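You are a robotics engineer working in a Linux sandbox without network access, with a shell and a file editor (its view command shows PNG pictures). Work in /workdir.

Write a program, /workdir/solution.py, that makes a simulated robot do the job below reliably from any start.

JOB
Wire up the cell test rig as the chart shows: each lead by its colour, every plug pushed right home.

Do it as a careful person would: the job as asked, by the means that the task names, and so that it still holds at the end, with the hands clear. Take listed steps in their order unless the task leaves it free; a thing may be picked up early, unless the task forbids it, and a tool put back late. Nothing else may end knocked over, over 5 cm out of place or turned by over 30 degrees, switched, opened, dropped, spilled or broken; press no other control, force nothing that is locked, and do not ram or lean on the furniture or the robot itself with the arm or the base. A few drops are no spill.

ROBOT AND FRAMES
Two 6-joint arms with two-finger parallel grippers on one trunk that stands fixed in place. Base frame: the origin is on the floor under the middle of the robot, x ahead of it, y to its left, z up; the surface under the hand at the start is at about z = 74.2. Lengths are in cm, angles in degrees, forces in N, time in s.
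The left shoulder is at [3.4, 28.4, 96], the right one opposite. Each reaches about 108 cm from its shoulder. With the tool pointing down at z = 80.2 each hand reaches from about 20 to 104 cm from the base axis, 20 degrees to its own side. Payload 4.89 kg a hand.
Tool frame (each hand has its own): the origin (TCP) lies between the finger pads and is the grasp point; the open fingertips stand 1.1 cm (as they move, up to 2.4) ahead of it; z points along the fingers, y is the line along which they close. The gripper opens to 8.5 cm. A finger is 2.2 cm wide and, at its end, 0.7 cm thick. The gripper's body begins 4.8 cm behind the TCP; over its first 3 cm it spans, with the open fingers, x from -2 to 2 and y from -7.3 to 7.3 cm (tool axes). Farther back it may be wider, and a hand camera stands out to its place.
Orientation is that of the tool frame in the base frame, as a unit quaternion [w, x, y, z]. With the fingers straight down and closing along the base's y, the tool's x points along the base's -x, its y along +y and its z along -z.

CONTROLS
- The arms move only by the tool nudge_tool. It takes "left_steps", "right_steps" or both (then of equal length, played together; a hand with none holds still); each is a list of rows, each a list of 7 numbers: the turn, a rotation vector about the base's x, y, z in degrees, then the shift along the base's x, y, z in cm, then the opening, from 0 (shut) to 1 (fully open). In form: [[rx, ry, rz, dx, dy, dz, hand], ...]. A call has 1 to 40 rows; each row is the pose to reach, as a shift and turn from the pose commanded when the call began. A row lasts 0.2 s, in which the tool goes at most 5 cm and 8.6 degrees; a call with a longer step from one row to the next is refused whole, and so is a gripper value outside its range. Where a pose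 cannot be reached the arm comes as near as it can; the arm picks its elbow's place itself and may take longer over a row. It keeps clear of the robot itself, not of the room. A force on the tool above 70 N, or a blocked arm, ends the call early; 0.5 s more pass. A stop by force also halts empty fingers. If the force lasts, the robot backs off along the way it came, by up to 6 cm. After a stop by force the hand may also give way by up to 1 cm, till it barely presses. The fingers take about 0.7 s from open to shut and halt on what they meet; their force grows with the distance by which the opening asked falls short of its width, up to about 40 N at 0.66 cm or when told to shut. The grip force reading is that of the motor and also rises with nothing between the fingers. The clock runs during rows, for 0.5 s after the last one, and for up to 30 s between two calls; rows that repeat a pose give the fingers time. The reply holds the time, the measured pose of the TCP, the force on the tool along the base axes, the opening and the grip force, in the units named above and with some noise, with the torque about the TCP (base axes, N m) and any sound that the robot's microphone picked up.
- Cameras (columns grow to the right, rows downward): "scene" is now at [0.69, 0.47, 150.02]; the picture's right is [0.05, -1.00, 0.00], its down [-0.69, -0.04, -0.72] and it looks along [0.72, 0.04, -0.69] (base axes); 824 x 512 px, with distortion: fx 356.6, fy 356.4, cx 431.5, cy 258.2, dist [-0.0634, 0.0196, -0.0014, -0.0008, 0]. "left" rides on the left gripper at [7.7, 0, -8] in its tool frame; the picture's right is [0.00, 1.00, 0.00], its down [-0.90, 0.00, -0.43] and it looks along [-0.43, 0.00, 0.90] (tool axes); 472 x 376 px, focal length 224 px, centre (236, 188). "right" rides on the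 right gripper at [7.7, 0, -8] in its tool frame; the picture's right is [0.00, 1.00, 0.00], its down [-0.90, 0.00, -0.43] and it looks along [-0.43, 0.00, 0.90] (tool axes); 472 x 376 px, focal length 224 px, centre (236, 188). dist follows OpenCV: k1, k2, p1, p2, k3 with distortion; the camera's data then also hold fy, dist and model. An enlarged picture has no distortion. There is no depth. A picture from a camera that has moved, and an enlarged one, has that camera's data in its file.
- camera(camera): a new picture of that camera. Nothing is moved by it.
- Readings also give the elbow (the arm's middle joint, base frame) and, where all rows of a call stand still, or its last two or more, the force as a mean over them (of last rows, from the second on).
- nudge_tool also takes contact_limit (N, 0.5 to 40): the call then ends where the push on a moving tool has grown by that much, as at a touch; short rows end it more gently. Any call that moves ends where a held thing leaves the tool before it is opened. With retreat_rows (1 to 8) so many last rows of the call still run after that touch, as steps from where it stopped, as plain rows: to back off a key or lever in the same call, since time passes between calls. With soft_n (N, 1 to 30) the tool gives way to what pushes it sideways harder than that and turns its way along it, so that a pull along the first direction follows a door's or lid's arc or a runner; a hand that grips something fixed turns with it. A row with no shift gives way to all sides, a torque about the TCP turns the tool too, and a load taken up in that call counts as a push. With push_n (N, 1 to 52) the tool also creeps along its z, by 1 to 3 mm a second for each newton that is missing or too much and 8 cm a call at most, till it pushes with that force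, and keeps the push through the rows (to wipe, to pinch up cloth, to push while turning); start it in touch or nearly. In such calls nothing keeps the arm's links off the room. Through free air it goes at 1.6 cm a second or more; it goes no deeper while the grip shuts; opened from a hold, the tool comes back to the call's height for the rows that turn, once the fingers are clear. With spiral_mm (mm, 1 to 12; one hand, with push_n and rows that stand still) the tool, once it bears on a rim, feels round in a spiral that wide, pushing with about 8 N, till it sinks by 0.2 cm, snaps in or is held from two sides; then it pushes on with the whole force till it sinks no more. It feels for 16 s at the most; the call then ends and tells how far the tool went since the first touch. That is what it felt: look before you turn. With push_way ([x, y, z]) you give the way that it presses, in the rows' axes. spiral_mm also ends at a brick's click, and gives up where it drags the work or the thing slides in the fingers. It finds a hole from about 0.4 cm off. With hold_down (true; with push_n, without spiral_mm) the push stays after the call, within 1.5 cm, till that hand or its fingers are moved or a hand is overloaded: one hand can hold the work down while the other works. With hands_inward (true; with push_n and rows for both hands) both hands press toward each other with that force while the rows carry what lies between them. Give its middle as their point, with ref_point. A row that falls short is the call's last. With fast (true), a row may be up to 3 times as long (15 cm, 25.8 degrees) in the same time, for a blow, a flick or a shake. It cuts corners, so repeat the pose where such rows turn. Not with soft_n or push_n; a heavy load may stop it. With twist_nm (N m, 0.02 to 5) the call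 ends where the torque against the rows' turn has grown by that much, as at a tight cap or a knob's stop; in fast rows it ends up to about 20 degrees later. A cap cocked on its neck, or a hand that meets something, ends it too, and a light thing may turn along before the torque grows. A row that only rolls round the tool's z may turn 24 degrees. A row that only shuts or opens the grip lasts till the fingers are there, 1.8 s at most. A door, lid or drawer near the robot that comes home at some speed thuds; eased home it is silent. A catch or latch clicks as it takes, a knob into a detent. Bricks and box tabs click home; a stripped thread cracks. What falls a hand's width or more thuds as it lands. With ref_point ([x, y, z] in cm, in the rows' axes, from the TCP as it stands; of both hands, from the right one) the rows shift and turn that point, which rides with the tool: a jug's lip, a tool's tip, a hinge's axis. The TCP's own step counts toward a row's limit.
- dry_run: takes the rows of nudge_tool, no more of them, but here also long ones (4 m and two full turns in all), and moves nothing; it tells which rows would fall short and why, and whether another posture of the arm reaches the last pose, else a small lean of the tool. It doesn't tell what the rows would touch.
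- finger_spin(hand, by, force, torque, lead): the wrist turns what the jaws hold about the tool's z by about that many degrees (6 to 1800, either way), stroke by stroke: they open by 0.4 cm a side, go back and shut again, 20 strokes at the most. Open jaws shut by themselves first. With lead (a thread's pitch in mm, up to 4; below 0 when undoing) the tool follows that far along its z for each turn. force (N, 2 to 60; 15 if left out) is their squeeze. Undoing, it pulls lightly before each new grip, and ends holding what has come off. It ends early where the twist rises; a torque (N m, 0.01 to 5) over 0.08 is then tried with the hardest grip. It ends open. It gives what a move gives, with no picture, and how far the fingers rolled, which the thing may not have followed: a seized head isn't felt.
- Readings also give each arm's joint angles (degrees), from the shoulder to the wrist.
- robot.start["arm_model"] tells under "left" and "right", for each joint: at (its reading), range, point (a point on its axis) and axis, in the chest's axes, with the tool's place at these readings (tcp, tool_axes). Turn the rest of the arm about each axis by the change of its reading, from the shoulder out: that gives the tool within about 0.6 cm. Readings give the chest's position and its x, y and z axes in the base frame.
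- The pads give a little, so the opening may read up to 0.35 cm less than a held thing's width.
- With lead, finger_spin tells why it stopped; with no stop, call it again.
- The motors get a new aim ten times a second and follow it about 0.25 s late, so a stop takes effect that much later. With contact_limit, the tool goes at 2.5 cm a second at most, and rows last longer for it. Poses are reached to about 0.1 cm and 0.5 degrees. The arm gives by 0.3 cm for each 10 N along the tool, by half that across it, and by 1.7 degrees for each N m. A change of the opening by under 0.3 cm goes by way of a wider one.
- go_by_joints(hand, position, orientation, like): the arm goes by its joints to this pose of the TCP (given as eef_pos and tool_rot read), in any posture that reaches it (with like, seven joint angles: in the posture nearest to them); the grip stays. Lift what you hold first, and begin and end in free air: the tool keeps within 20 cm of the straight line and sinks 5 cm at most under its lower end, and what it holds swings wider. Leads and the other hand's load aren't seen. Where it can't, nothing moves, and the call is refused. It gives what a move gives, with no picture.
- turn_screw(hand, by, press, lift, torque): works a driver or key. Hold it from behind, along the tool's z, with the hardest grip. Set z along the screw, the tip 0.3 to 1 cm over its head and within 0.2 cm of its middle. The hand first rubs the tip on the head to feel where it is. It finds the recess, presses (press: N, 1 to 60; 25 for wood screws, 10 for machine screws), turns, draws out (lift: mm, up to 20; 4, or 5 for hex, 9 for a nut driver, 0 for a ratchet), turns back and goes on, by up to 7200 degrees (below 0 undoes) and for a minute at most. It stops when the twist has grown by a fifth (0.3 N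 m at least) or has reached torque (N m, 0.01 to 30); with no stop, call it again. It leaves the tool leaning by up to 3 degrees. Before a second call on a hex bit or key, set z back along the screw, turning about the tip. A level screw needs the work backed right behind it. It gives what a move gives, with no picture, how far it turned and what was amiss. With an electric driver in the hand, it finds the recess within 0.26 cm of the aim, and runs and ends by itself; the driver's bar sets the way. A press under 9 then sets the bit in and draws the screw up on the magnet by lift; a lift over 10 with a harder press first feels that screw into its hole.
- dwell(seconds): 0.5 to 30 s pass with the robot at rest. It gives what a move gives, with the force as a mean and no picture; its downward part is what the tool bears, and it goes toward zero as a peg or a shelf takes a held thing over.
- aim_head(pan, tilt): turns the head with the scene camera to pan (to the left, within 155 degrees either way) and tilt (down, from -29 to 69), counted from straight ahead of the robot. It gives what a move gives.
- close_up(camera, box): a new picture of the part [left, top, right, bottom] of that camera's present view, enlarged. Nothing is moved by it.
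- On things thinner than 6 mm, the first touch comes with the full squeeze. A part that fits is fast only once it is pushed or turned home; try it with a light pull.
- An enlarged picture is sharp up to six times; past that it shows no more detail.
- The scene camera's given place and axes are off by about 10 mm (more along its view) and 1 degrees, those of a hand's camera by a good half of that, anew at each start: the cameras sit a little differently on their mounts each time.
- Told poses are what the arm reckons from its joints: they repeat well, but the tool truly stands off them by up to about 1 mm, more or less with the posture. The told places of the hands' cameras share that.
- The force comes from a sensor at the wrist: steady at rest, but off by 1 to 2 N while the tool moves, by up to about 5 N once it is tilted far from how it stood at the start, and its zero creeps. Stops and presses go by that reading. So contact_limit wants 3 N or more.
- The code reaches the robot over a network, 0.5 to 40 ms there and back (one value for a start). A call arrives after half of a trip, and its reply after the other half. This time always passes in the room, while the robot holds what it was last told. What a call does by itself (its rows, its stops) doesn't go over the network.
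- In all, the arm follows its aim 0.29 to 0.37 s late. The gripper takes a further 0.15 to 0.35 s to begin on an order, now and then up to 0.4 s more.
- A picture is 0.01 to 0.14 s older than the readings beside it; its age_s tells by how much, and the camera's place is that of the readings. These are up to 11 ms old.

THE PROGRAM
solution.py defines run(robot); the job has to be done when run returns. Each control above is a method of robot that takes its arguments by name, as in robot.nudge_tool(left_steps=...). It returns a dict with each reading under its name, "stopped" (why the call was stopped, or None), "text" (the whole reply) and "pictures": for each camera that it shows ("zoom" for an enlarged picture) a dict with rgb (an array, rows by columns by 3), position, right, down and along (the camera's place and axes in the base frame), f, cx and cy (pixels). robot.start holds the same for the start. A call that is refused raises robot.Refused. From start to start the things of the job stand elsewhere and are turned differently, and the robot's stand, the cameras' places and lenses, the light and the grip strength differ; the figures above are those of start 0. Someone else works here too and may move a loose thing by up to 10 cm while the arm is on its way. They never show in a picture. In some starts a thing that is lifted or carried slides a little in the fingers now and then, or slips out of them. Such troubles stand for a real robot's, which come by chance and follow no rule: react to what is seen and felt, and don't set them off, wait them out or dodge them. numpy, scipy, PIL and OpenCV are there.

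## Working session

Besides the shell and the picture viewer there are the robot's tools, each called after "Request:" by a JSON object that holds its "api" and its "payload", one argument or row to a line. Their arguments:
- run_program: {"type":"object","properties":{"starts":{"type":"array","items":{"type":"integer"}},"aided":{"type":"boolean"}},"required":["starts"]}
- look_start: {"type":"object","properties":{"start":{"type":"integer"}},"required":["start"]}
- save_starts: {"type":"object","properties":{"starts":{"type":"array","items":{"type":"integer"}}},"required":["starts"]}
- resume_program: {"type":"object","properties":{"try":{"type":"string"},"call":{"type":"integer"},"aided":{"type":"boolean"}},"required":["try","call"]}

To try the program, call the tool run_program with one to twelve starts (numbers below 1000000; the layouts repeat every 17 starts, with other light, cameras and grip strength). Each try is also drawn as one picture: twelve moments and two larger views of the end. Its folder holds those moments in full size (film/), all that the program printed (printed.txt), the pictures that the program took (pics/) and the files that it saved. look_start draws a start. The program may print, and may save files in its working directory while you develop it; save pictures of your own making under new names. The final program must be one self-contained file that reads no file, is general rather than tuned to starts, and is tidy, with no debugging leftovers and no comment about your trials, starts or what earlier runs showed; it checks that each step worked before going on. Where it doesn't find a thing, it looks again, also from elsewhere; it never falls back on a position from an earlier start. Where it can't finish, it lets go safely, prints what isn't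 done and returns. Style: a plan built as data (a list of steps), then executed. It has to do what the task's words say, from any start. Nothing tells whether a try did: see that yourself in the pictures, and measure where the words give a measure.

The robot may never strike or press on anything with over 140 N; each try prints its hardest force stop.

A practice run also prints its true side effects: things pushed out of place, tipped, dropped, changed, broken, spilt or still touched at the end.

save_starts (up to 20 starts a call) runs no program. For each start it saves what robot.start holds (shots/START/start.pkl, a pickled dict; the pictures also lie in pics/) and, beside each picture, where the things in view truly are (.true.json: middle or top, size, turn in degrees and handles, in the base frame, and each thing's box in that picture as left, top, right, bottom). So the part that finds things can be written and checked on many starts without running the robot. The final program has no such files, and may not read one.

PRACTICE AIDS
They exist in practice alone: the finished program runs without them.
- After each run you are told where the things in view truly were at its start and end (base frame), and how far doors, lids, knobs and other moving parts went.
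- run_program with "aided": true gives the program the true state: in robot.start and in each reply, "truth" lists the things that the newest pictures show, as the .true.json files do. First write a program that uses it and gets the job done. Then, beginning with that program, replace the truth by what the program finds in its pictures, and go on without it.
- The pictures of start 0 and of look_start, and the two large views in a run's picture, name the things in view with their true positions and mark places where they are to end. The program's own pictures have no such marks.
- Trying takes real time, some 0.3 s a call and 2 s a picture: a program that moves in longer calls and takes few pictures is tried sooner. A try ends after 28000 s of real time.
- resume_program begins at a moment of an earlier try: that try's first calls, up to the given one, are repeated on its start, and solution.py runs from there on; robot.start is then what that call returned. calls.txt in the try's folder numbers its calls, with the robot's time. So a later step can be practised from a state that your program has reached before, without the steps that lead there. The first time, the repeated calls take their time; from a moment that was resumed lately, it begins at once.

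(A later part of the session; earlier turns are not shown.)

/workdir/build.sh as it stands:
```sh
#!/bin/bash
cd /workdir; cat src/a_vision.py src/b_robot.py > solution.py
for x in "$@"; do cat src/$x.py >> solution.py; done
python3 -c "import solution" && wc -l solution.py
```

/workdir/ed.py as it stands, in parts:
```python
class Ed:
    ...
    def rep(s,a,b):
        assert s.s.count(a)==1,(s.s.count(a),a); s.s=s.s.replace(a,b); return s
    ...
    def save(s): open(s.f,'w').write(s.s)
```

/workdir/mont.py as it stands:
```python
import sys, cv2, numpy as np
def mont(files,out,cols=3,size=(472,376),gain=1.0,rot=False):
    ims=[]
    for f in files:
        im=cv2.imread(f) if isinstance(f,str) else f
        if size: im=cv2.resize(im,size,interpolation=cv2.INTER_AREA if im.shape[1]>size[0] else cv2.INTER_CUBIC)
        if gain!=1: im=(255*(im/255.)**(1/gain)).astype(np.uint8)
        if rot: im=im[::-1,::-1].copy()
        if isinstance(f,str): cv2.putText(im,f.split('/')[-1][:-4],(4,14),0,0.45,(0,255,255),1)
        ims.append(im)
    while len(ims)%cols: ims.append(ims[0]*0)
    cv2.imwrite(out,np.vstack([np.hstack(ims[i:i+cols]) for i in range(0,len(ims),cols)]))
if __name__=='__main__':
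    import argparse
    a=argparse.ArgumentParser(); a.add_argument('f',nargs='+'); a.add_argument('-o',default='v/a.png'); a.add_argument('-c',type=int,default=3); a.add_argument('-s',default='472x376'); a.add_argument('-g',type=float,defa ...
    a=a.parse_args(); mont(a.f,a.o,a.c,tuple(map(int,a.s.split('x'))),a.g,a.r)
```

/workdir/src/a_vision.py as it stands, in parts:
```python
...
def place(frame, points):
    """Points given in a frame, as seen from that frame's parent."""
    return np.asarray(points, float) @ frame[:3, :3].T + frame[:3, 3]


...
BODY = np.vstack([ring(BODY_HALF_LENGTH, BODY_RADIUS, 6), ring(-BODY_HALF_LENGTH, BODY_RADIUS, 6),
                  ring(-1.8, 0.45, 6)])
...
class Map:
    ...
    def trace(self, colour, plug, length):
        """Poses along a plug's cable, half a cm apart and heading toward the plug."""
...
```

```bash
cd /workdir && sed -n 421,800p src/b_robot.py; cat src/dev.py; cat rl.py
```

```text
        hand.grip(0)
        press_home(hand, unloaded)
    raise Failed(f"the plug in socket {socket + 1} does not go home")


# ---------------------------------------------------------------------------------- planning

Step = namedtuple("Step", "action colour socket plug", defaults=(None, None))
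FAR = 20.0
LANE_X = -36.0
TETHER = 32.0


def cable_from(socket, other):
    """Points under the cable of a lead that is plugged in, from one socket to its middle."""
    share = np.linspace(0, 1, 30)[:, None]
    y, middle = SOCKET_Y[socket], (SOCKET_Y[socket] + SOCKET_Y[other]) / 2
    return ((1 - share) ** 2 * [0, y] + 2 * share * (1 - share) * [-19, y]
            + share ** 2 * [-19, middle])


def is_far(plugs, sockets):
    """Whether a lead lies so far to one side that it has to be brought over first."""
    offsets = np.array([plug[1, 3] for plug in plugs]) - SOCKET_Y[sockets].mean()
    return all(offsets > FAR) or all(offsets < -FAR)


def order_plugs(chart, filled, loose, bench):
    """Steps that put in the loose plugs, so ordered that no cable comes to lie on one of them."""
    plugs = [(colour, plug) for colour in chart
             for plug in sorted(loose[colour], key=lambda plug: -plug[1, 3])]
    far = {colour for colour, sockets in chart.items()
           if filled.isdisjoint(sockets) and is_far(loose[colour], sockets)}
    cables = {a: cable_from(a, b) for pair in chart.values() for a, b in (pair, pair[::-1])}
    buries = {(socket, i): np.exp(-np.sum((cable - plug[:2, 3]) ** 2, 1).min() / 2.4 ** 2)
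              for socket, cable in cables.items() for i, (_, plug) in enumerate(plugs)}
    leads = {colour: np.minimum(bench.masks[colour], bench.masks["cable"]) for colour in COLOURS}
    crowds = {(other, i): min(0.3 * bench.area(leads[other], plug, 2, 2), 0.5) * (other != colour)
              for other in COLOURS for i, (colour, plug) in enumerate(plugs)}

    def moves(left, sockets):
        """What can come next: the plugs taken, the sockets used, the steps and their cost."""
        for colour in chart:
            own = sorted(i for i in left if plugs[i][0] == colour)
            free = [socket for socket in chart[colour] if socket in sockets]
            if colour in far and own:
                handle = min(own, key=lambda i: sum(crowds[other, i] for other in COLOURS)
                             + 0.01 * abs(plugs[i][1][1, 3] - SOCKET_Y[free[0]]))
                steps = [Step("bring", colour, None, plugs[handle][1])]
                steps += [Step("plug", colour, socket, plugs[i][1]) for i, socket in zip(own, free)]
                yield set(own), set(free), steps, 0.05 * len(left)
                continue
            for i, socket in itertools.product(own, free):
                way = ((plugs[i][1][1, 3] - SOCKET_Y[socket]) / FAR) ** 2
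                crossed = len(own) == 2 and own.index(i) != free.index(socket)
                yield {i}, {socket}, [Step("plug", colour, socket, plugs[i][1])], way + 0.6 * crossed

    def harm(taken, used, left):
        """What a move costs in plugs that it buries, and in leads that had better go first."""
        total = 0.0
        for colour in {plugs[i][0] for i in left}:
            risks = [max(buries[socket, i] for socket in used)
                     for i in left if plugs[i][0] == colour]
            total += min(risks) + 0.2 * max(risks) if colour in far else sum(risks)
            total += min(crowds[colour, i] for i in taken)
        return total

    @functools.lru_cache(None)
    def best(left, sockets):
        options = []
        for taken, used, steps, cost in moves(left, sockets):
            later, rest = best(left - taken, sockets - used)
            options.append((cost + harm(taken, used, left - taken) + later, steps + rest))
        return min(options, key=lambda option: option[0], default=(0.0, []))

    return best(frozenset(range(len(plugs))), frozenset(cables) - filled)[1]


def resting_places(bench, colour, wanted):
    """Poses near the wanted one to lay a plug at, those clear of other leads first."""
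    others = bench.others(colour)
    shifts = lattice(np.arange(-6, 7, 2), np.arange(-20, 21, 2), 0).reshape(-1, 3)
    return sorted((pose(shift) @ wanted for shift in shifts),
                  key=lambda spot: bench.area(others, spot, 4.5, 4) + 0.15 * distance(spot, wanted))


def pull_goals(bench, colour, plug, spot, anchors):
    """Where to pull a spot of a cable so that its plug ends in the open, the best first."""
    others, slack = bench.others(colour), distance(plug, spot)

    def trouble(goal):
        x, y, _ = plug[:3, 3] - goal[:3, 3]
        rest = pose(goal[:3, 3], np.degrees(np.arctan2(y, x))) @ pose([slack, 0, 0])
        excess = [rest[0, 3] + 11, LANE_X - 6 - goal[0, 3], (6 - distance(rest, plug)) / 2]
        excess += [2 * (distance(goal, anchor) + slack - TETHER) for anchor in anchors]
        turn = abs(wrapped(yaw_of(goal) - yaw_of(spot)))
        return bench.area(others, rest, 3, 3) + np.maximum(excess, 0).sum() + turn / 100

    return sorted((spot @ pose(yaw=turn) @ pose([-length, 0, 0])
                   for turn in range(-80, 81, 20) for length in (7, 10, 14)), key=trouble)


# ----------------------------------------------------------------------------------- the job

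MOST_FAILURES = 12
MOST_PLANS = 80


class Job:
    """What is known of the bench, and the actions that the steps of a plan name."""

    def __init__(self, robot):
        self.robot = robot
        self.head = Camera(robot, "scene")
        self.hands = [Hand(robot, "left"), Hand(robot, "right")]
        self.chart = None
        self.bench = None
        self.loose = {}
        self.filled = set()
        self.checked = set()
        self.failures = Counter()
        self.setbacks = 0
        self.remedies = []

    def park(self, but=None):
        for hand in self.hands:
            if hand is not but:
                hand.park()

    def nearest_hands(self, y):
        """Both hands, first the one on whose side this place along the rig is."""
        return self.hands if place(self.head.rig, [0, y, 0])[1] > 0 else self.hands[::-1]

    def hand_to_look(self, y):
        hand = self.nearest_hands(y)[0]
        self.park(but=hand)
        return hand

    def can_work(self, hand, hand_pose):
        return has_room(hand_pose, self.filled) and hand.reaches(
            at_height(hand_pose, TRAVEL_HEIGHT), pose([1, 0, 0]) @ hand_pose)

    def open_sockets(self, colour):
        return [socket for socket in self.chart[colour] if socket not in self.filled]

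    def prepare(self):
        """Find the rig, read the chart and calibrate the three cameras."""
        self.park()
        head = self.head
        for pan, tilt in ((0, 45), (0, 38), (15, 42), (-15, 42)):
            self.robot.aim_head(pan=pan, tilt=tilt)
            head.rig = pose([0, 0, MAT_Z], pan)
            head.look()
            overview = head.look(box([86, 0, SOCKET_Z], [18, 36, 0]))
            found = find_rig(overview)
            if found is not None:
                head.rig = head.rig @ found
                self.chart = read_chart(head.look(box([CHART_X, 0, 27], [0, 32, 17])))
            if self.chart:
                break
        else:
            raise Failed("the rig and its chart are not seen")
        rough = head.rig
        for hand in self.hands:
            hand.calibrate(rough)
            hand.park()
        head.rig = self.hands[0].camera.rig
        if not head.calibrate(overview.picture, rough, 0.001):
            raise Failed("the head camera does not make out the sockets")

    def survey(self):
        """Map the bench and find the plugs that are still loose."""
        self.park()
        views = [self.head.look([[14, -4 * side, 0], [-48, -4 * side, 0], [14, 58 * side, 0],
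                                 [-28, 50 * side, 0]]) for side in (1, -1)]
        self.bench = Map(views, (-50, 18), (-60, 60))
        self.loose = {colour: self.bench.find_plugs(colour)[:len(self.open_sockets(colour))]
                      for colour in COLOURS}

    def plug(self, step):
        """Put a plug into its socket, or nearer to it if no one hand reaches both."""
        able = [hand for hand in self.nearest_hands(SOCKET_Y[step.socket])
                if self.can_work(hand, hand_for(step.plug))]
        if not able:
            raise Blocked("no hand can get at the plug")
        beyond = hand_for(seated(step.socket, -1.5))
        hand = next((hand for hand in able if hand.reaches(beyond)), None)
        if hand is None:
            self.tow(able[0], step.colour, step.plug)
            return
        held = pick_up(hand, step.colour, step.plug, self.filled, wary=self.setbacks < 2)
        insert(hand, step.colour, step.socket, held)
        self.filled.add(step.socket)
        self.confirm(hand, step)

    def bring(self, step):
        """Take a lead that lies far to one side over to its sockets, by either plug."""
        for plug in sorted(self.loose[step.colour], key=lambda plug: distance(plug, step.plug)):
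            for hand in self.nearest_hands(plug[1, 3]):
                if self.can_work(hand, hand_for(plug)):
                    self.tow(hand, step.colour, plug)
                    return
        raise Blocked("no hand can get at either plug")

    def tow(self, hand, colour, plug):
        """Carry a plug round the other leads and lay it before its sockets."""
        sockets = self.open_sockets(colour)
        middle = SOCKET_Y[sockets].mean()
        whole_lead = len(sockets) == 2 and abs(middle - plug[1, 3]) > FAR
        side = np.sign(middle - plug[1, 3]) if whole_lead else 0
        wanted = pose([-25 if whole_lead else -14, middle + 6 * side, REST_HEIGHT], 45 * side)
        goals = map(hand_for, resting_places(self.bench, colour, wanted))
        goal = next((goal for goal in goals if self.can_work(hand, goal)), None)
        if goal is None:
            raise Failed("there is no place to lay the plug")
        pick_up(hand, colour, plug, self.filled, wary=self.setbacks < 2)
        lane = [pose([LANE_X, y, CARRY_HEIGHT], 90 * side, LEAN)
                for y in (plug[1, 3] + 12 * side, goal[1, 3] - 5 * side) if whole_lead]
        hand.move(drawn_back(hand.pose, -7), *lane, at_height(goal, CARRY_HEIGHT), stride=2.5)
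        check_hold(hand, PLUG_WIDTHS)
        lay_down(hand)

    def draw_out(self, step):
        """Pinch a plug's cable where it lies free, and pull the plug into the open."""
        cable = self.bench.trace(step.colour, step.plug, 11)
        clutter = self.bench.clutter(step.plug, cable)
        spots = sorted(cable[3:-2:2], key=lambda spot: self.bench.area(clutter, spot, 2, 2)
                       + 0.05 * distance(spot, step.plug))
        anchors = [seated(socket) for socket in self.filled & set(self.chart[step.colour])]
        for spot, turn, hand in itertools.product(spots, (0, 180),
                                                  self.nearest_hands(step.plug[1, 3])):
            if not self.can_work(hand, pinch_for(spot, turn)):
                continue
            for goal in pull_goals(self.bench, step.colour, step.plug, spot, anchors)[:8]:
                if self.can_work(hand, pinch_for(goal, turn)):
                    pinch_cable(hand, step.colour, spot, turn)
                    hand.feel(at_height(pinch_for(goal, turn), CARRY_HEIGHT - 1), 5)
                    lay_down(hand)
                    return
        raise Failed("no hand can get at the cable")

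    def search(self, step):
        """Look with the hands' cameras for a plug that the head camera does not see."""
        for socket in self.open_sockets(step.colour):
            if see_home(self.hand_to_look(SOCKET_Y[socket]), step.colour, socket):
                self.filled.add(socket)
                return
        for y, x in itertools.product((38, 20, 0, -20, -38), (-8, -28)):
            hand, lookout = self.hand_to_look(y), pose([x, y, TRAVEL_HEIGHT + 3])
            if not hand.reaches(lookout):
                continue
            hand.travel(lookout, opening=FULL_OPENING)
            near = Map([hand.camera.look()], (x - 14, x + 10), (y - 16, y + 16))
            for plug in near.find_plugs(step.colour):
                if all(distance(plug, known) > 2 for known in self.loose[step.colour]):
                    if self.can_work(hand, hand_for(plug)):
                        self.tow(hand, step.colour, plug)
                    else:
                        self.park()
                        self.draw_out(step._replace(plug=plug))
                    return
        raise Failed("a plug is nowhere to be seen")

    def confirm(self, hand, step):
        if not see_home(hand, step.colour, step.socket):
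            self.filled.discard(step.socket)
            raise Failed(f"socket {step.socket + 1} is empty")

    def check(self, step):
        """Look at a socket once more, now that no cable is to be moved again."""
        self.confirm(self.hand_to_look(SOCKET_Y[step.socket]), step)
        self.checked.add(step.socket)

    def let_go(self):
        """Lay down whatever a hand still carries, and take the hands away."""
        for hand in self.hands:
            if hand.opening == 0 and hand.width > CABLE_WIDTHS[0] and hand.pose[2, 3] > SOCKET_Z:
                facing_rig = abs(yaw_of(hand.pose)) < 45
                hand.move(drawn_back(hand.pose, -11 if facing_rig else -18), stride=2)
                lay_down(hand)
            elif hand.opening == 0:
                hand.grip(GRIP_OPENING)
        self.park()

    def build_plan(self):
        """The steps that are left, for the leads that have not been given up."""
        chart = {colour: sockets for colour, sockets in self.chart.items()
                 if self.failures[colour] < MOST_FAILURES}
        searches = [Step("search", colour) for colour in chart
                    if len(self.loose[colour]) < len(self.open_sockets(colour))]
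        checks = [Step("check", colour, socket) for colour in chart for socket in chart[colour]
                  if socket not in self.checked]
        return (self.remedies + order_plugs(chart, self.filled, self.loose, self.bench)
                + searches + sorted(checks, key=lambda step: step.socket))

    def lies_as_planned(self, step, tolerance):
        return any(np.allclose(plug, step.plug, atol=tolerance) for plug in self.loose[step.colour])

    def still_fits(self, steps):
        if steps[0].action == "check":
            return all(step.socket in self.filled for step in steps)
        return all(self.lies_as_planned(step, 0.3) for step in steps if step.plug is not None)

    def recover(self, step, trouble):
        """Clear the hands and look again; a plug that cannot be taken is to be drawn out."""
        print(f"{step.action}, {step.colour} lead: {trouble}")
        self.failures[step.colour] += 4 if step.action == "search" else 1
        self.setbacks += 1
        self.let_go()
        self.survey()
        stuck = isinstance(trouble, Blocked) or self.setbacks > 1
        if stuck and step.action in ("plug", "bring") and self.lies_as_planned(step, 2):
            plug = min(self.loose[step.colour], key=lambda plug: distance(plug, step.plug))
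            self.remedies = [Step("draw_out", step.colour, None, plug)]

    def execute(self, plan):
        """Carry out the steps of a plan for as long as they work and fit what is seen."""
        self.remedies = []
        for number, step in enumerate(plan):
            if not self.still_fits(plan[number:]):
                return
            if step.action != "check":
                self.checked.clear()
            try:
                getattr(self, step.action)(step)
            except (Failed, self.robot.Refused) as trouble:
                self.recover(step, trouble)
                return
            if step.action != "draw_out":
                self.setbacks = 0
            if step.action != "check":
                self.survey()

    def work(self):
        self.prepare()
        self.survey()
        for _ in range(MOST_PLANS):
            plan = self.build_plan()
            if not plan:
                return
            self.execute(plan)

    def report(self):
        undone = [f"the {colour} plug in socket {socket + 1} from the left"
                  for colour, sockets in (self.chart or {}).items()
                  for socket in sockets if socket not in self.checked]
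        if self.chart and not undone:
            return "All ten plugs are home."
        return "Not done, or not confirmed: " + (", ".join(undone) or "all the leads") + "."


def run(robot):
    job = Job(robot)
    for stage in (job.work, job.let_go):
        try:
            stage()
        except (Failed, robot.Refused) as trouble:
            print(f"Cannot go on: {trouble}")
    print(job.report())


# ===================================================================== dev only
import pickle, time, traceback
np.set_printoptions(precision=2, suppress=True, linewidth=200)
LOG = []; STATE = {'n': 0, 't': 0, 'truth': [], 'job': None, 'k': 0}
def P(p): return None if p is None else '[%.2f %.2f %.2f y%.1f p%.1f]' % (*p[:3, 3], yaw_of(p), pitch_of(p))
TRACE = []
def say(*a): TRACE.append(' '.join(map(str, ('#%d t%.0f' % (STATE['n'], STATE['t']), *a))))
import builtins
def print(*a): say('!!', *a); builtins.print('#%d' % STATE['n'], *a)
class Proxy:
    def __init__(s, r): s._r = r; s.start = r.start; s.Refused = r.Refused
    def __getattr__(s, name):
        f = getattr(s._r, name)
        def g(**k):
            STATE['n'] += 1
            r = f(**k)
            STATE['t'] = r.get('time_s', STATE['t'])
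            if r.get('pictures') and 'truth' in r: STATE['truth'] = r['truth']
            for p in (r.get('pictures') or {}).values(): p['call'] = STATE['n']
            LOG.append((STATE['n'], name, k, {a: b for a, b in r.items() if a != 'pictures'}))
            if name == 'nudge_tool':
                h = 'left' if 'left_steps' in k else 'right'
                extra = [l for l in r['text'].split('\n') if not l.startswith(('left', 'right', 'chest', 'head', 'time_s'))]
                o = {a: b for a, b in k.items() if 'steps' not in a and a != 'push_way'}
                if o or extra or r['stopped'] or np.abs(r[h + '_force']).max() > 3 or len(k[h + '_steps']) == 1:
                    say('   ', h[0], o, r[h + '_eef_pos'], 'F', r[h + '_force'], 'w', r[h + '_width'], [e[:24] + e[24:].replace('the force on the tool changed by as much as was asked; the commanded pose now lies on the row', 'touch')[:5 if 'as was asked' in e else 130] for e in extra] or '')
            return r
        return g
def true_err(colour, plug, rig):
    T = [t for t in STATE['truth'] if t['name'] == colour + ' plug']
    if not T or plug is None: return ''
    w = place(rig @ plug, [.15, 0, 0]); t = min(T, key=lambda t: np.linalg.norm(t['centre'] - w))
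    return 'err %s yaw %.0f tilt %s' % (w - t['centre'], wrapped(yaw_of(plug) - t.get('yaw', 0) - 90), t.get('tilt'))
PAL = {'red': (0, 0, 255), 'green': (0, 200, 0), 'blue': (255, 80, 0), 'yellow': (0, 220, 220), 'black': (255, 255, 255)}
def wrap(owner, name, after=None, before=None):
    f = getattr(owner, name) if owner else globals()[name]
    def g(*a, **k):
        if before: before(*a, **k)
        r = f(*a, **k)
        if after: after(r, *a, **k)
        return r
    if owner: setattr(owner, name, g)
    else: globals()[name] = g
def keep_views(r, m, views, *a, **k): m.views = views
wrap(Map, '__init__', keep_views)
def after_survey(r, job):
    m = job.bench; im = np.zeros(m.points.shape, np.float32)
    for v in m.views: im = np.where(v.sees(m.points)[..., None], v.rectify(m.points), im)
    im = np.clip(im[..., ::-1] * 150 / np.median(im[200:450, 200:900]), 0, 255).astype(np.uint8).copy()
    for c, ps in job.loose.items():
        for p in ps:
            q = m.pixels(place(p, [[3, 0, 0], [1.8, 1.3, 0], [-2, 1.3, 0], [-2, -1.3, 0], [1.8, -1.3, 0]]))
            cv2.polylines(im, [np.round(q).astype(np.int32)], True, (255, 0, 255), 2)
    cv2.imwrite('map%02d_%d.jpg' % (STATE['k'], STATE['n']), im[::-1, ::-1]); STATE['k'] += 1
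    say('survey', ' '.join('%s%s' % (c[:3], ['%.0f,%.0f,%.0f' % (p[0, 3], p[1, 3], yaw_of(p)) for p in ps]) for c, ps in job.loose.items() if set(job.chart[c]) - job.filled).replace("'", ''))
    LOG.append((STATE['n'], 'survey', [v.picture['call'] for v in m.views], dict(filled=set(job.filled), loose=job.loose)))
wrap(Job, 'survey', after_survey)
def after_prepare(r, job):
    for c in [job.head] + [h.camera for h in job.hands]:
        say(c.name, c.mount, P(c.rig), [len(s[1]) for s in c.sightings]); LOG.append((STATE['n'], 'cal', c.name, (c.mount, c.rig)))
    LOG.append((STATE['n'], 'chart', None, job.chart))
wrap(Job, 'prepare', after_prepare)
for n_ in ('plug', 'bring', 'draw_out', 'search'):
    if hasattr(Job, n_): wrap(Job, n_, None, lambda job, s: say('STEP', s.action, s.colour, s.socket, P(s.plug)))
def after_fit(r, edges, guess, *a, **k):
    STATE['fits'] = STATE.get('fits', []) + [round(float(r[1]), 2)]; STATE['fit'] = r
    LOG.append((STATE['n'], 'fit', ([e.view.picture['call'] for e in edges], guess), r))
    if len(edges) == 2: say('  table fit', P(r[0]), round(r[1], 2), true_err(STATE['colour'], r[0], STATE['hand'].camera.rig))
wrap(None, 'fit_plug', after_fit)
wrap(None, 'pick_up', None, lambda hand, colour, *a, **k: STATE.update(hand=hand, colour=colour))
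wrap(None, 'choose_landing', lambda r, *a: say('  landing', np.array(r)))
def reset(*a): STATE['fits'] = []
wrap(None, 'measure_held', lambda r, hand, colour, held: say('  held', P(held), '->', P(r), STATE['fits'], true_err(colour, hand.pose @ r, hand.camera.rig)), reset)
wrap(None, 'measure_gap', lambda r, hand, colour, socket: say('  gap', colour, socket, r if r is None else round(r, 2), STATE['fits'], true_err(colour, seated(socket, r or 0), hand.camera.rig)), reset)
wrap(Job, 'build_plan', lambda r, *a: say('PLAN', ' '.join('%s:%s%s' % (s.action[0], s.colour[:3], '' if s.socket is None else s.socket) for s in r if s.action != 'check')))
real_run = run
def run(robot):
    t = time.process_time()
    try: real_run(Proxy(robot))
    except Exception: traceback.print_exc(file=__import__('sys').stdout)
    say('cpu', round(time.process_time() - t))
    open('trace.txt', 'w').write('\n'.join(TRACE) + '\n')
    pickle.dump(LOG, open('log.pkl', 'wb'))
import sys,glob,json,pickle,numpy as np,cv2,os
exec(open('/workdir/src/a_vision.py').read()+open('/workdir/src/b_robot.py').read())
from mont import mont
np.set_printoptions(precision=2,suppress=True,linewidth=190)
PAL={'red':(0,0,255),'green':(0,200,0),'blue':(255,80,0),'yellow':(0,220,220),'black':(255,255,255)}
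class Run:
    def __init__(s,d):
        s.d=glob.glob('/workdir/runs/'+d)[0] if not d.startswith('/') else d
        s.log=pickle.load(open(s.d+'/log.pkl','rb'))
        s.cal={l[2]:l[3] for l in s.log if l[1]=='cal'}
        s.calls={l[0]:l for l in s.log if l[1] in('nudge_tool','camera','close_up','dry_run','aim_head','dwell')}
    def pic(s,n):
        f=sorted(glob.glob(s.d+'/pics/*.png'),key=lambda f:int(os.path.basename(f).split('_')[0]))[3:][[k for k,l in s.calls.items() if l[1] in('camera','close_up')].index(n)]
        p={k:(np.array(v) if isinstance(v,list) else v) for k,v in json.load(open(f[:-4]+'.json')).items()}
        p['rgb']=cv2.imread(f)[...,::-1].copy(); p['call']=n; return p
    def view(s,n): return View(s.pic(n),*s.cal[s.calls[n][2]['camera']])
    def truth(s,n,colour):
        rig=s.cal[s.calls[n][2]['camera']][1]
        return [(within(pose([round(rig[0,3]),round(rig[1,3]),74.2]),t['centre']),t.get('yaw'),t.get('tilt')) for t in s.calls[n][3].get('truth',[]) if t['name']==colour+' plug']
def bgr(v,g=1.5): return (255*(v.rgb[...,::-1]/255.)**(1/g)).astype(np.uint8).copy()
def overlay(view,plug,g=1.5):
    im=bgr(view,g)
    if plug is not None:
        for p in view.project(place(plug,outline_of(view,plug)[0]))[::2]: cv2.circle(im,tuple(np.round(p*16).astype(int).tolist()),10,(255,255,0),-1,cv2.LINE_AA,4)
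    return im[::-1,::-1].copy()
def drawm(masks): return np.clip(sum(masks[c][...,None]*np.array(PAL[c]) for c in COLOURS),0,255).astype(np.uint8)[::-1,::-1].copy()
```

```bash
cd /workdir && cat ed.py && cat t3.py && cat bench.py && ls runs | tail -20
```

```text
class Ed:
    def __init__(s,f): s.f='/workdir/src/'+f+'.py'; s.s=open(s.f).read()
    def rep(s,a,b):
        assert s.s.count(a)==1,(s.s.count(a),a); s.s=s.s.replace(a,b); return s
    def between(s,a,z,b):
        assert s.s.count(a)==1,(s.s.count(a),a); i=s.s.index(a); j=s.s.index(z,i+len(a)) if z else len(s.s); s.s=s.s[:i]+b+s.s[j:]; return s
    def save(s): open(s.f,'w').write(s.s)
# survey candidates against truth, in-hand fits, planner timing
from bench import *
import time,sys
pat=sys.argv[1]
T,H=cases(pat); out=[]
for d,n,c,v,g,t,w in H:
    p,s=fit_plug([Edges(v,c,g[:3,3])],g,np.array([.4,.05,.2,1.5,6,8]),lambda P:np.abs(P[:,1])<w/2-.1); out.append([*(place(p,[.15,0,0])-t[0]),s])
out=np.array(out); print('held',out.mean(0),out.std(0),np.abs(out).max(0),out[:,3].min())
for d in sorted(glob.glob('/workdir/runs/'+pat)):
    r=Run(d); tr=[];fa=[]; chart=[l for l in r.log if l[1]=='chart'][0][3]
    for k,l in enumerate([l for l in r.log if l[1]=='survey'][::3]):
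        m=Map([r.view(n) for n in l[2]],(-50,18),(-60,60)); loose={}
        for c in COLOURS:
            ts=[t[0] for n in l[2] for t in r.truth(n,c) if t[0][2]<3]; ps=m.find_plugs(c); loose[c]=ps[:2]
            for p in ps:
                cell=np.round(m.pixels(p[:3,3])[::-1]).astype(int).clip(0,np.array(m.points.shape[:2])-1); s=m._match(m.masks[c],cell,yaw_of(p))[0]; n=len(m.trace(c,p,6))
                ok=any(np.linalg.norm((t-p[:3,3])[:2])<1 for t in ts)
                (tr if ok else fa).append((round(float(s+.015*n),2),n,c,int(p[0,3]),int(p[1,3])))
            for t in ts:
                if not any(np.linalg.norm((t-p[:3,3])[:2])<1 for p in ps): print('MISS',d,l[0],c,t)
        if k==0:
            t0=time.time(); pl=order_plugs(chart,set(),loose,m); print(d[-11:],' '.join('%s:%s%s'%(s.action[0],s.colour[:3],s.socket) for s in pl),round(time.time()-t0,1))
    print('   true',sorted(tr)[:3],'\n   false',sorted(fa)[-3:])
import rl
from rl import *
def cases(pat):
    T=[];H=[]
    for d in sorted(glob.glob('/workdir/runs/'+pat)):
        r=Run(d); seen=set()
        for l in r.log:
            if l[1]!='fit' or l[0] in seen: continue
            seen.add(l[0]); ns,g=l[2]; n=ns[-1]; side=r.calls[n][2]['camera']; prev=r.calls[n-1][3]
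            best=max([m for m in r.log if m[1]=='fit' and m[0]==l[0]],key=lambda m:m[3][1])
            ts=[(np.linalg.norm(t[0]-g[:3,3]),c,t) for c in COLOURS for t in r.truth(n,c)]
            if not ts: continue
            _,c,t=min(ts,key=lambda x:x[0])
            if len(ns)==2: T.append((d[-11:],n,c,[r.view(k) for k in ns],g,t))
            elif prev[side+'_width']<1.7: H.append((d[-11:],n,c,r.view(n),best[2][1],t,prev[side+'_width']))
    return T,H
006_start3
006_start4
006_start6
006_start8
007_start19
007_start20
007_start21
007_start24
007_start25
007_start26
007_start27
007_start29
007_start31
008_start11
009_start10
009_start12
009_start3
009_start4
009_start7
009_start8
```

```bash
cd /workdir && python3 - <<'E'
from ed import Ed
Ed('a_vision').rep("""        found = [(likeness + 0.015 * len(self.trace(colour, plug, 6)), plug)
                 for likeness, plug in found if likeness > 0.45]
""","""        found = [(likeness + 0.015 * len(self.trace(colour, plug, 6)), plug)
                 for likeness, plug in found if likeness > 0.45 and self.contains(plug)]
""").rep("""    def pixels(self, points):
""","""    def contains(self, plug):
        body = place(plug, BODY)[:, :2]
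        return np.all((body > self.corner) & (body < self.points[-1, -1, :2]))

    def pixels(self, points):
""").save()
E
./build.sh dev
```

```text
1378 solution.py
```

Request:
{"api": "run_program", "payload": {
  "starts": [0,1,2,5,6,9,10,13,14,15,16],
  "aided": true
}}

```text
start 0: the program ran to its end; ended at 580 s after 415 calls; force stops 0; side effects: none; picture: runs/010_start0/film.png
truly, at the start (base frame, cm): yellow lead middle [66.1, 29.8, 74.5]; yellow plug middle [76.2, 35.2, 74.8], turned -81.0 degrees; yellow plug middle [77.4, 27.7, 74.8], turned -81.0 degrees; green lead middle [60.3, 20.2, 74.6]; green plug middle [71.1, 24.1, 74.8], turned -90.0 degrees; green plug middle [71.1, 16.5, 74.8], turned -90.0 degrees; black lead middle [66.0, 10.7, 74.4]; black plug middle [78.6, 20.1, 74.8], turned -90.0 degrees; black plug middle [78.6, 1.3, 74.8], turned -90.0 degrees; red lead middle [65.5, -5.0, 74.5]; red plug middle [77.0, -5.6, 74.8], turned -112.0 degrees; red plug middle [74.1, -12.7, 74.8], turned -112.0 degrees; blue lead middle [67.9, -31.7, 74.5]; blue plug middle [78.8, -28.2, 74.8], turned -91.0 degrees; blue plug middle [78.6, -35.8, 74.8], turned -91.0 degrees
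truly, at the end (base frame, cm): yellow lead middle [72.0, -12.8, 76.7]; yellow plug middle [82.6, -9.0, 78.6], turned -91.0 degrees; yellow plug middle [82.6, -16.0, 78.7], turned -90.0 degrees; green lead middle [72.1, 17.6, 76.6]; green plug middle [82.7, 21.0, 78.7], turned -90.0 degrees; green plug middle [82.7, 14.0, 78.7], turned -90.0 degrees; black lead middle [71.2, -6.9, 76.2]; black plug middle [82.6, 6.0, 78.7], turned -90.0 degrees; black plug middle [82.6, -20.0, 78.7], turned -90.0 degrees; red lead middle [72.2, -1.0, 76.5]; red plug middle [82.6, 2.0, 78.7], turned -90.0 degrees; red plug middle [82.6, -5.0, 78.7], turned -90.0 degrees; blue lead middle [72.4, 17.5, 76.8]; blue plug middle [82.7, 25.0, 78.7], turned -90.0 degrees; blue plug middle [82.6, 10.0, 78.7], turned -90.0 degrees
#415 All ten plugs are home.

start 1: the program ran to its end; ended at 574 s after 418 calls; force stops 0; side effects: none; picture: runs/010_start1/film.png
truly, at the start (base frame, cm): yellow lead middle [60.8, 36.0, 74.5]; yellow plug middle [72.0, 33.7, 74.8], turned -121.0 degrees; yellow plug middle [68.2, 27.2, 74.8], turned -121.0 degrees; green lead middle [65.9, 16.8, 74.6]; green plug middle [76.1, 21.8, 74.8], turned -82.0 degrees; green plug middle [77.2, 14.4, 74.8], turned -86.0 degrees; black lead middle [61.9, 6.2, 74.4]; black plug middle [77.4, 9.2, 74.8], turned -115.0 degrees; black plug middle [69.1, -7.7, 74.8], turned -116.0 degrees; red lead middle [61.9, -16.5, 74.5]; red plug middle [72.5, -12.2, 74.8], turned -88.0 degrees; red plug middle [72.8, -19.8, 74.8], turned -88.0 degrees; blue lead middle [66.3, -27.7, 74.5]; blue plug middle [77.7, -29.2, 74.8], turned -117.0 degrees; blue plug middle [74.3, -35.9, 74.8], turned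 -117.0 degrees
truly, at the end (base frame, cm): yellow lead middle [72.1, -12.6, 76.5]; yellow plug middle [82.6, -9.0, 78.7], turned -90.0 degrees; yellow plug middle [82.6, -16.0, 78.7], turned -90.0 degrees; green lead middle [72.1, 17.4, 76.6]; green plug middle [82.7, 21.0, 78.7], turned -90.0 degrees; green plug middle [82.6, 14.0, 78.7], turned -90.0 degrees; black lead middle [71.4, -5.7, 75.9]; black plug middle [82.6, 6.0, 78.7], turned -90.0 degrees; black plug middle [82.6, -20.0, 78.7], turned -90.0 degrees; red lead middle [73.8, 1.4, 77.4]; red plug middle [82.6, 2.0, 78.7], turned 94.0 degrees; red plug middle [82.6, -5.0, 78.7], turned -90.0 degrees; blue lead middle [72.4, 17.5, 76.9]; blue plug middle [82.7, 25.0, 78.7], turned -90.0 degrees; blue plug middle [82.7, 10.0, 78.7], turned -90.0 degrees
#116 plug, black lead: the right hand was stopped: stopped in row 8 (right hand): the arm was blocked (forearm on something outside); the commanded pose is now the measured one
#418 All ten plugs are home.

start 2: the program ran to its end; ended at 575 s after 414 calls; force stops 0; side effects: none; picture: runs/010_start2/film.png
truly, at the start (base frame, cm): yellow lead middle [59.1, 24.4, 74.5]; yellow plug middle [70.5, 25.7, 74.8], turned -103.0 degrees; yellow plug middle [68.8, 18.3, 74.8], turned -103.0 degrees; green lead middle [59.6, 11.1, 74.5]; green plug middle [70.7, 14.2, 74.8], turned -94.0 degrees; green plug middle [70.2, 6.6, 74.8], turned -94.0 degrees; black lead middle [52.9, -8.9, 74.4]; black plug middle [65.2, 0.9, 74.8], turned -88.0 degrees; black plug middle [65.7, -17.9, 74.8], turned -88.0 degrees; red lead middle [59.0, -23.6, 74.5]; red plug middle [70.4, -23.7, 74.8], turned -109.0 degrees; red plug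 middle [67.9, -30.8, 74.8], turned -109.0 degrees; blue lead middle [62.1, -48.8, 74.4]; blue plug middle [69.3, -39.9, 74.8], turned -58.0 degrees; blue plug middle [73.3, -46.3, 74.8], turned -58.0 degrees
truly, at the end (base frame, cm): yellow lead middle [67.1, -22.6, 76.5]; yellow plug middle [77.6, -19.0, 78.7], turned -90.0 degrees; yellow plug middle [77.6, -26.0, 78.7], turned -90.0 degrees; green lead middle [67.1, 7.4, 76.5]; green plug middle [77.7, 11.0, 78.7], turned -90.0 degrees; green plug middle [77.7, 4.0, 78.7], turned -90.0 degrees; black lead middle [66.2, -16.9, 76.3]; black plug middle [77.6, -4.0, 78.7], turned -90.0 degrees; black plug middle [77.6, -30.0, 78.7], turned -90.0 degrees; red lead middle [69.0, -8.5, 77.1]; red plug middle [77.6, -8.0, 78.7], turned 91.0 degrees; red plug middle [77.6, -15.0, 78.7], turned -90.0 degrees; blue lead middle [67.4, 7.5, 76.9]; blue plug middle [77.7, 15.0, 78.7], turned -90.0 degrees; blue plug middle [77.6, 0.0, 78.7], turned -89.0 degrees
#414 All ten plugs are home.

start 5: the program ran to its end; ended at 559 s after 403 calls; force stops 0; side effects: none; picture: runs/010_start5/film.png
truly, at the start (base frame, cm): yellow lead middle [61.3, 23.3, 74.5]; yellow plug middle [72.7, 24.7, 74.8], turned -102.0 degrees; yellow plug middle [71.1, 17.3, 74.8], turned -102.0 degrees; green lead middle [59.9, 11.6, 74.5]; green plug middle [71.3, 12.7, 74.8], turned -104.0 degrees; green plug middle [69.5, 5.3, 74.8], turned -104.0 degrees; black lead middle [53.2, -5.4, 74.5]; black plug middle [67.8, 0.6, 74.8], turned -105.0 degrees; black plug middle [63.0, -17.6, 74.8], turned -105.0 degrees; red lead middle [60.2, -15.0, 74.5]; red plug middle [71.7, -15.3, 74.8], turned -111.0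 degrees; red plug middle [69.0, -22.4, 74.8], turned -111.0 degrees; blue lead middle [50.8, -38.7, 74.4]; blue plug middle [61.2, -33.8, 74.8], turned -84.0 degrees; blue plug middle [62.0, -41.3, 74.8], turned -84.0 degrees
truly, at the end (base frame, cm): yellow lead middle [67.1, -22.5, 76.6]; yellow plug middle [77.6, -19.0, 78.7], turned -90.0 degrees; yellow plug middle [77.6, -26.0, 78.7], turned -90.0 degrees; green lead middle [67.1, 7.4, 76.5]; green plug middle [77.6, 11.0, 78.7], turned -90.0 degrees; green plug middle [77.7, 4.0, 78.7], turned -90.0 degrees; black lead middle [66.2, -17.3, 76.2]; black plug middle [77.6, -4.0, 78.7], turned -90.0 degrees; black plug middle [77.6, -30.0, 78.7], turned -90.0 degrees; red lead middle [67.1, -11.0, 76.5]; red plug middle [77.6, -8.0, 78.7], turned -90.0 degrees; red plug middle [77.6, -15.0, 78.6], turned -90.0 degrees; blue lead middle [67.4, 7.5, 76.9]; blue plug middle [77.6, 15.0, 78.7], turned -90.0 degrees; blue plug middle [77.6, 0.0, 78.7], turned -90.0 degrees
#403 All ten plugs are home.

start 6: the program ran to its end; ended at 553 s after 400 calls; force stops 0; side effects: none; picture: runs/010_start6/film.png
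truly, at the start (base frame, cm): yellow lead middle [58.5, 27.8, 74.4]; yellow plug middle [67.8, 34.5, 74.8], turned -74.0 degrees; yellow plug middle [69.9, 27.2, 74.8], turned -74.0 degrees; green lead middle [58.5, 17.2, 74.5]; green plug middle [69.1, 21.8, 74.8], turned -86.0 degrees; green plug middle [69.5, 14.0, 74.8], turned -86.0 degrees; black lead middle [66.4, 6.6, 74.4]; black plug middle [79.3, 15.7, 74.8], turned -92.0 degrees; black plug middle [78.7, -3.1, 74.8], turned -92.0 degrees; red lead middle [67.2, -12.3, 74.5]; red plug middle [77.9, -8.0, 74.8], turned -87.0 degrees; red plug middle [78.2, -15.6, 74.8], turned -87.0 degrees; blue lead middle [68.3, -28.9, 74.5]; blue plug middle [79.7, -28.1, 74.8], turned -106.0 degrees; blue plug middle [77.7, -35.4, 74.8], turned -106.0 degrees; calculator middle [98.0, 51.5, 75.0], turned -78.0 degrees
truly, at the end (base frame, cm): yellow lead middle [72.1, -12.6, 76.6]; yellow plug middle [82.6, -9.0, 78.7], turned -90.0 degrees; yellow plug middle [82.6, -16.0, 78.7], turned -90.0 degrees; green lead middle [72.1, 17.5, 76.6]; green plug middle [82.6, 21.0, 78.7], turned -90.0 degrees; green plug middle [82.6, 14.0, 78.7], turned -91.0 degrees; black lead middle [71.2, -6.9, 76.2]; black plug middle [82.6, 6.0, 78.7], turned -90.0 degrees; black plug middle [82.6, -20.0, 78.7], turned -90.0 degrees; red lead middle [72.1, -1.2, 76.5]; red plug middle [82.6, 2.0, 78.7], turned -90.0 degrees; red plug middle [82.6, -5.0, 78.7], turned -90.0 degrees; blue lead middle [72.4, 17.5, 77.0]; blue plug middle [82.7, 25.0, 78.7], turned -90.0 degrees; blue plug middle [82.7, 10.0, 78.7], turned -90.0 degrees
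#400 All ten plugs are home.

start 9: the program ran to its end; ended at 592 s after 423 calls; force stops 0; side effects: none; picture: runs/010_start9/film.png
truly, at the start (base frame, cm): yellow lead middle [75.4, 43.7, 74.4]; yellow plug middle [86.6, 41.3, 74.8], turned -122.0 degrees; yellow plug middle [82.6, 34.8, 74.8], turned -122.0 degrees; green lead middle [60.0, 22.2, 74.5]; green plug middle [71.4, 23.4, 74.8], turned -103.0 degrees; green plug middle [69.7, 16.0, 74.8], turned -103.0 degrees; black lead middle [64.1, 6.4, 74.4]; black plug middle [77.9, 13.8, 74.8], turned -99.0 degrees; black plug middle [75.0, -4.8, 74.8], turned -99.0 degrees; red lead middle [62.7, -17.2, 74.5]; red plug middle [72.7, -11.5, 74.8], turned -79.0 degrees; red plug middle [74.1, -19.0, 74.8], turned -79.0 degrees; blue lead middle [62.1, -34.4, 74.5]; blue plug middle [68.4, -24.8, 74.8], turned -53.0 degrees; blue plug middle [73.0, -30.9, 74.8], turned -53.0 degrees
truly, at the end (base frame, cm): yellow lead middle [72.1, -12.6, 76.5]; yellow plug middle [82.6, -9.0, 78.7], turned -90.0 degrees; yellow plug middle [82.6, -16.0, 78.7], turned -90.0 degrees; green lead middle [72.1, 17.4, 76.6]; green plug middle [82.7, 21.0, 78.7], turned -90.0 degrees; green plug middle [82.6, 14.0, 78.7], turned -90.0 degrees; black lead middle [71.4, -7.7, 76.2]; black plug middle [82.7, 6.0, 78.7], turned -90.0 degrees; black plug middle [82.6, -20.0, 78.7], turned -90.0 degrees; red lead middle [72.2, -1.8, 77.6]; red plug middle [82.6, -5.0, 78.7], turned 92.0 degrees; red plug middle [82.6, 2.0, 78.7], turned -90.0 degrees; blue lead middle [72.4, 17.5, 76.9]; blue plug middle [82.6, 25.0, 78.7], turned -90.0 degrees; blue plug middle [82.6, 10.0, 78.7], turned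 -90.0 degrees
#289 plug, yellow lead: the right hand was stopped: stopped in row 6 (right hand): the held thing left the tool; the commanded pose is now the measured one
#423 All ten plugs are home.

start 10: the program ran to its end; ended at 595 s after 423 calls; force stops 0; side effects: none; picture: runs/010_start10/film.png
truly, at the start (base frame, cm): yellow lead middle [75.7, 33.5, 74.5]; yellow plug middle [85.6, 39.3, 74.8], turned -79.0 degrees; yellow plug middle [87.1, 31.9, 74.8], turned -79.0 degrees; green lead middle [67.5, 12.0, 74.6]; green plug middle [78.5, 15.0, 74.8], turned -94.0 degrees; green plug middle [78.0, 7.5, 74.8], turned -94.0 degrees; black lead middle [64.3, 1.6, 74.4]; black plug middle [76.3, 11.5, 74.8], turned -87.0 degrees; black plug middle [77.4, -7.3, 74.8], turned -87.0 degrees; red lead middle [56.6, -17.7, 74.5]; red plug middle [65.8, -10.8, 74.8], turned -73.0 degrees; red plug middle [68.1, -18.2, 74.9], turned -71.0 degrees; blue lead middle [67.4, -19.0, 74.5]; blue plug middle [78.8, -17.7, 74.8], turned -103.0 degrees; blue plug middle [77.1, -25.1, 74.8], turned -103.0 degrees
truly, at the end (base frame, cm): yellow lead middle [72.3, -11.1, 77.0]; yellow plug middle [82.6, -16.0, 78.7], turned 89.0 degrees; yellow plug middle [82.6, -9.0, 78.7], turned 90.0 degrees; green lead middle [72.1, 17.4, 76.6]; green plug middle [82.6, 21.0, 78.7], turned -90.0 degrees; green plug middle [82.7, 14.0, 78.7], turned -90.0 degrees; black lead middle [71.3, -6.9, 76.0]; black plug middle [82.7, 6.0, 78.7], turned -90.0 degrees; black plug middle [82.6, -20.0, 78.7], turned -90.0 degrees; red lead middle [72.1, -1.3, 76.5]; red plug middle [82.6, 2.0, 78.7], turned -90.0 degrees; red plug middle [82.6, -5.0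, 78.7], turned -90.0 degrees; blue lead middle [73.0, 18.6, 76.4]; blue plug middle [82.7, 25.0, 78.7], turned -90.0 degrees; blue plug middle [82.7, 10.0, 78.7], turned -90.0 degrees
#201 plug, blue lead: the plug has slid too far in the fingers
#423 All ten plugs are home.

start 13: the program ran to its end; ended at 591 s after 432 calls; force stops 0; side effects: none; picture: runs/010_start13/film.png
truly, at the start (base frame, cm): yellow lead middle [68.6, 23.3, 74.5]; yellow plug middle [77.1, 30.9, 74.8], turned -68.0 degrees; yellow plug middle [80.0, 23.9, 74.8], turned -68.0 degrees; green lead middle [62.5, 17.6, 74.6]; green plug middle [73.9, 16.4, 74.8], turned -115.0 degrees; green plug middle [70.6, 9.5, 74.8], turned -115.0 degrees; black lead middle [55.1, -2.1, 74.4]; black plug middle [70.3, 1.8, 74.8], turned -113.0 degrees; black plug middle [63.0, -15.6, 74.8], turned -113.0 degrees; red lead middle [58.7, -19.9, 74.5]; red plug middle [69.8, -22.7, 74.8], turned -124.0 degrees; red plug middle [65.6, -29.1, 74.8], turned -124.0 degrees; blue lead middle [65.5, -44.1, 74.5]; blue plug middle [73.7, -36.1, 74.8], turned -65.0 degrees; blue plug middle [76.9, -42.9, 74.8], turned -65.0 degrees; pencil middle [93.3, -58.9, 82.9], turned -29.0 degrees
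truly, at the end (base frame, cm): yellow lead middle [67.2, -21.2, 77.1]; yellow plug middle [77.6, -26.0, 78.7], turned 88.0 degrees; yellow plug middle [77.6, -19.0, 78.7], turned 90.0 degrees; green lead middle [67.1, 7.4, 76.6]; green plug middle [77.6, 11.0, 78.7], turned -90.0 degrees; green plug middle [77.6, 4.0, 78.7], turned -90.0 degrees; black lead middle [66.2, -17.1, 76.2]; black plug middle [77.6, -4.0, 78.7], turned -90.0 degrees; black plug middle [77.6, -30.0, 78.7], turned -90.0 degrees; red lead middle [67.1, -11.3, 76.6]; red plug middle [77.6, -8.0, 78.7], turned -90.0 degrees; red plug middle [77.6, -15.0, 78.7], turned -90.0 degrees; blue lead middle [67.4, 7.5, 76.9]; blue plug middle [77.7, 15.0, 78.7], turned -90.0 degrees; blue plug middle [77.6, 0.0, 78.7], turned -90.0 degrees
#124 plug, black lead: the fingers are 0.7 cm apart, so they do not hold it properly
#432 All ten plugs are home.

start 14: the program ran to its end; ended at 576 s after 404 calls; force stops 0; side effects: none; picture: runs/010_start14/film.png
truly, at the start (base frame, cm): yellow lead middle [77.0, 29.2, 74.5]; yellow plug middle [86.4, 36.3, 74.8], turned -72.0 degrees; yellow plug middle [88.2, 28.8, 74.8], turned -72.0 degrees; green lead middle [69.7, 22.3, 74.6]; green plug middle [81.0, 19.9, 74.8], turned -120.0 degrees; green plug middle [76.8, 13.6, 74.8], turned -122.0 degrees; black lead middle [66.4, -3.9, 74.4]; black plug middle [79.4, 5.0, 74.8], turned -93.0 degrees; black plug middle [78.6, -13.8, 74.8], turned -93.0 degrees; red lead middle [70.1, -22.3, 74.5]; red plug middle [80.9, -18.6, 74.8], turned -91.0 degrees; red plug middle [80.8, -26.2, 74.8], turned -91.0 degrees; blue lead middle [73.8, -38.7, 74.5]; blue plug middle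 [84.7, -35.0, 74.8], turned -91.0 degrees; blue plug middle [84.6, -42.7, 74.8], turned -91.0 degrees
truly, at the end (base frame, cm): yellow lead middle [77.3, -16.2, 76.9]; yellow plug middle [87.6, -21.0, 78.7], turned 90.0 degrees; yellow plug middle [87.6, -14.0, 78.7], turned 90.0 degrees; green lead middle [77.1, 12.4, 76.6]; green plug middle [87.7, 16.0, 78.7], turned -90.0 degrees; green plug middle [87.6, 9.0, 78.7], turned -90.0 degrees; black lead middle [76.5, -10.5, 76.0]; black plug middle [87.6, 1.0, 78.7], turned -90.0 degrees; black plug middle [87.6, -25.0, 78.7], turned -90.0 degrees; red lead middle [78.8, -3.5, 77.5]; red plug middle [87.6, -3.0, 78.7], turned -58.0 degrees; red plug middle [87.6, -10.0, 78.7], turned -90.0 degrees; blue lead middle [77.4, 12.5, 76.9]; blue plug middle [87.7, 20.0, 78.7], turned -90.0 degrees; blue plug middle [87.6, 5.0, 78.7], turned -90.0 degrees
#404 All ten plugs are home.

start 15: the program ran to its end; ended at 613 s after 441 calls; force stops 0; side effects: none; picture: runs/010_start15/film.png
truly, at the start (base frame, cm): yellow lead middle [66.0, 31.5, 74.4]; yellow plug middle [77.3, 29.9, 74.8], turned -117.0 degrees; yellow plug middle [73.8, 23.2, 74.8], turned -117.0 degrees; green lead middle [61.0, 9.6, 74.5]; green plug middle [71.0, 15.1, 74.8], turned -81.0 degrees; green plug middle [72.2, 7.6, 74.8], turned -81.0 degrees; black lead middle [58.5, -10.9, 74.4]; black plug middle [68.4, 1.2, 74.8], turned -76.0 degrees; black plug middle [72.9, -17.0, 74.8], turned -76.0 degrees; red lead middle [53.7, -26.4, 74.4]; red plug middle [64.0, -21.2, 74.8], turned -82.0 degrees; red plug middle [64.9, -28.8, 74.8], turned -82.0 degrees; blue lead middle [54.7, -36.5, 74.5];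 blue plug middle [65.5, -32.7, 74.8], turned -90.0 degrees; blue plug middle [65.5, -40.3, 74.8], turned -90.0 degrees
truly, at the end (base frame, cm): yellow lead middle [67.1, -22.6, 76.5]; yellow plug middle [77.6, -19.0, 78.7], turned -90.0 degrees; yellow plug middle [77.6, -26.0, 78.7], turned -90.0 degrees; green lead middle [67.1, 7.3, 76.6]; green plug middle [77.7, 11.0, 78.7], turned -90.0 degrees; green plug middle [77.6, 4.0, 78.7], turned -90.0 degrees; black lead middle [66.2, -17.2, 76.2]; black plug middle [77.6, -4.0, 78.7], turned -90.0 degrees; black plug middle [77.6, -30.0, 78.7], turned -90.0 degrees; red lead middle [67.2, -11.3, 76.4]; red plug middle [77.6, -8.0, 78.7], turned -90.0 degrees; red plug middle [77.6, -15.0, 78.7], turned -90.0 degrees; blue lead middle [67.4, 7.5, 77.0]; blue plug middle [77.7, 15.0, 78.7], turned -90.0 degrees; blue plug middle [77.6, 0.0, 78.7], turned -90.0 degrees
#319 bring, yellow lead: the left hand was stopped: stopped in row 6 (left hand): the held thing left the tool; the commanded pose is now the measured one
#386 plug, yellow lead: the fingers are 0.0 cm apart, so they do not hold it properly
#441 All ten plugs are home.

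start 16: the program ran to its end; ended at 612 s after 449 calls; force stops 0; side effects: none; picture: runs/010_start16/film.png
truly, at the start (base frame, cm): yellow lead middle [66.3, 28.2, 74.5]; yellow plug middle [73.7, 37.1, 74.8], turned -59.0 degrees; yellow plug middle [77.5, 30.5, 74.8], turned -59.0 degrees; green lead middle [62.8, 17.4, 74.5]; green plug middle [74.1, 19.5, 74.8], turned -99.0 degrees; green plug middle [72.9, 12.0, 74.8], turned -99.0 degrees; black lead middle [55.4, -6.8, 74.4]; black plug middle [65.5, 5.3, 74.8], turned -73.0 degrees; black plug middle [69.9, -13.1, 74.8], turned -80.0 degrees; red lead middle [62.4, -20.0, 74.5]; red plug middle [73.4, -16.8, 74.8], turned -90.0 degrees; red plug middle [73.0, -24.4, 74.8], turned -94.0 degrees; blue lead middle [66.9, -37.0, 74.5]; blue plug middle [78.1, -34.5, 74.8], turned -97.0 degrees; blue plug middle [77.1, -42.1, 74.8], turned -97.0 degrees
truly, at the end (base frame, cm): yellow lead middle [67.3, -16.0, 76.8]; yellow plug middle [77.6, -21.0, 78.7], turned 88.0 degrees; yellow plug middle [77.6, -14.0, 78.7], turned 90.0 degrees; green lead middle [67.1, 12.4, 76.6]; green plug middle [77.7, 16.0, 78.7], turned -90.0 degrees; green plug middle [77.6, 9.0, 78.7], turned -90.0 degrees; black lead middle [62.5, -1.5, 75.3]; black plug middle [77.7, 1.0, 78.7], turned -90.0 degrees; black plug middle [70.4, -13.5, 74.8], turned -115.0 degrees; red lead middle [68.8, -3.3, 77.4]; red plug middle [77.6, -3.0, 78.7], turned -91.0 degrees; red plug middle [77.6, -10.0, 78.7], turned -90.0 degrees; blue lead middle [67.5, 11.9, 77.3]; blue plug middle [77.6, 5.0, 78.7], turned 90.0 degrees; blue plug middle [77.7, 20.0, 78.7], turned 90.0 degrees
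#114 plug, black lead: the right hand was stopped: stopped in row 10 (right hand): the arm was blocked; the commanded pose is now the measured one
#121 plug, black lead: the right hand was stopped: stopped in row 10 (right hand): the arm was blocked; the commanded pose is now the measured one
#124 draw_out, black lead: no hand can get at the cable
#130 plug, black lead: the right hand was stopped: stopped in row 9 (right hand): the arm was blocked; the commanded pose is now the measured one
#133 draw_out, black lead: no hand can get at the cable
#139 plug, black lead: the right hand was stopped: stopped in row 9 (right hand): the arm was blocked; the commanded pose is now the measured one
#142 draw_out, black lead: no hand can get at the cable
#148 plug, black lead: the right hand was stopped: stopped in row 9 (right hand): the arm was blocked; the commanded pose is now the measured one
#151 draw_out, black lead: no hand can get at the cable
#157 plug, black lead: the right hand was stopped: stopped in row 9 (right hand): the arm was blocked; the commanded pose is now the measured one
#160 draw_out, black lead: no hand can get at the cable
#166 plug, black lead: the right hand was stopped: stopped in row 10 (right hand): the arm was blocked (forearm on something outside); the commanded pose is now the measured one
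#169 draw_out, black lead: no hand can get at the cable
#395 plug, blue lead: the fingers came down on something
#449 Not done, or not confirmed: the black plug in socket 5 from the left, the black plug in socket 10 from the left.
```

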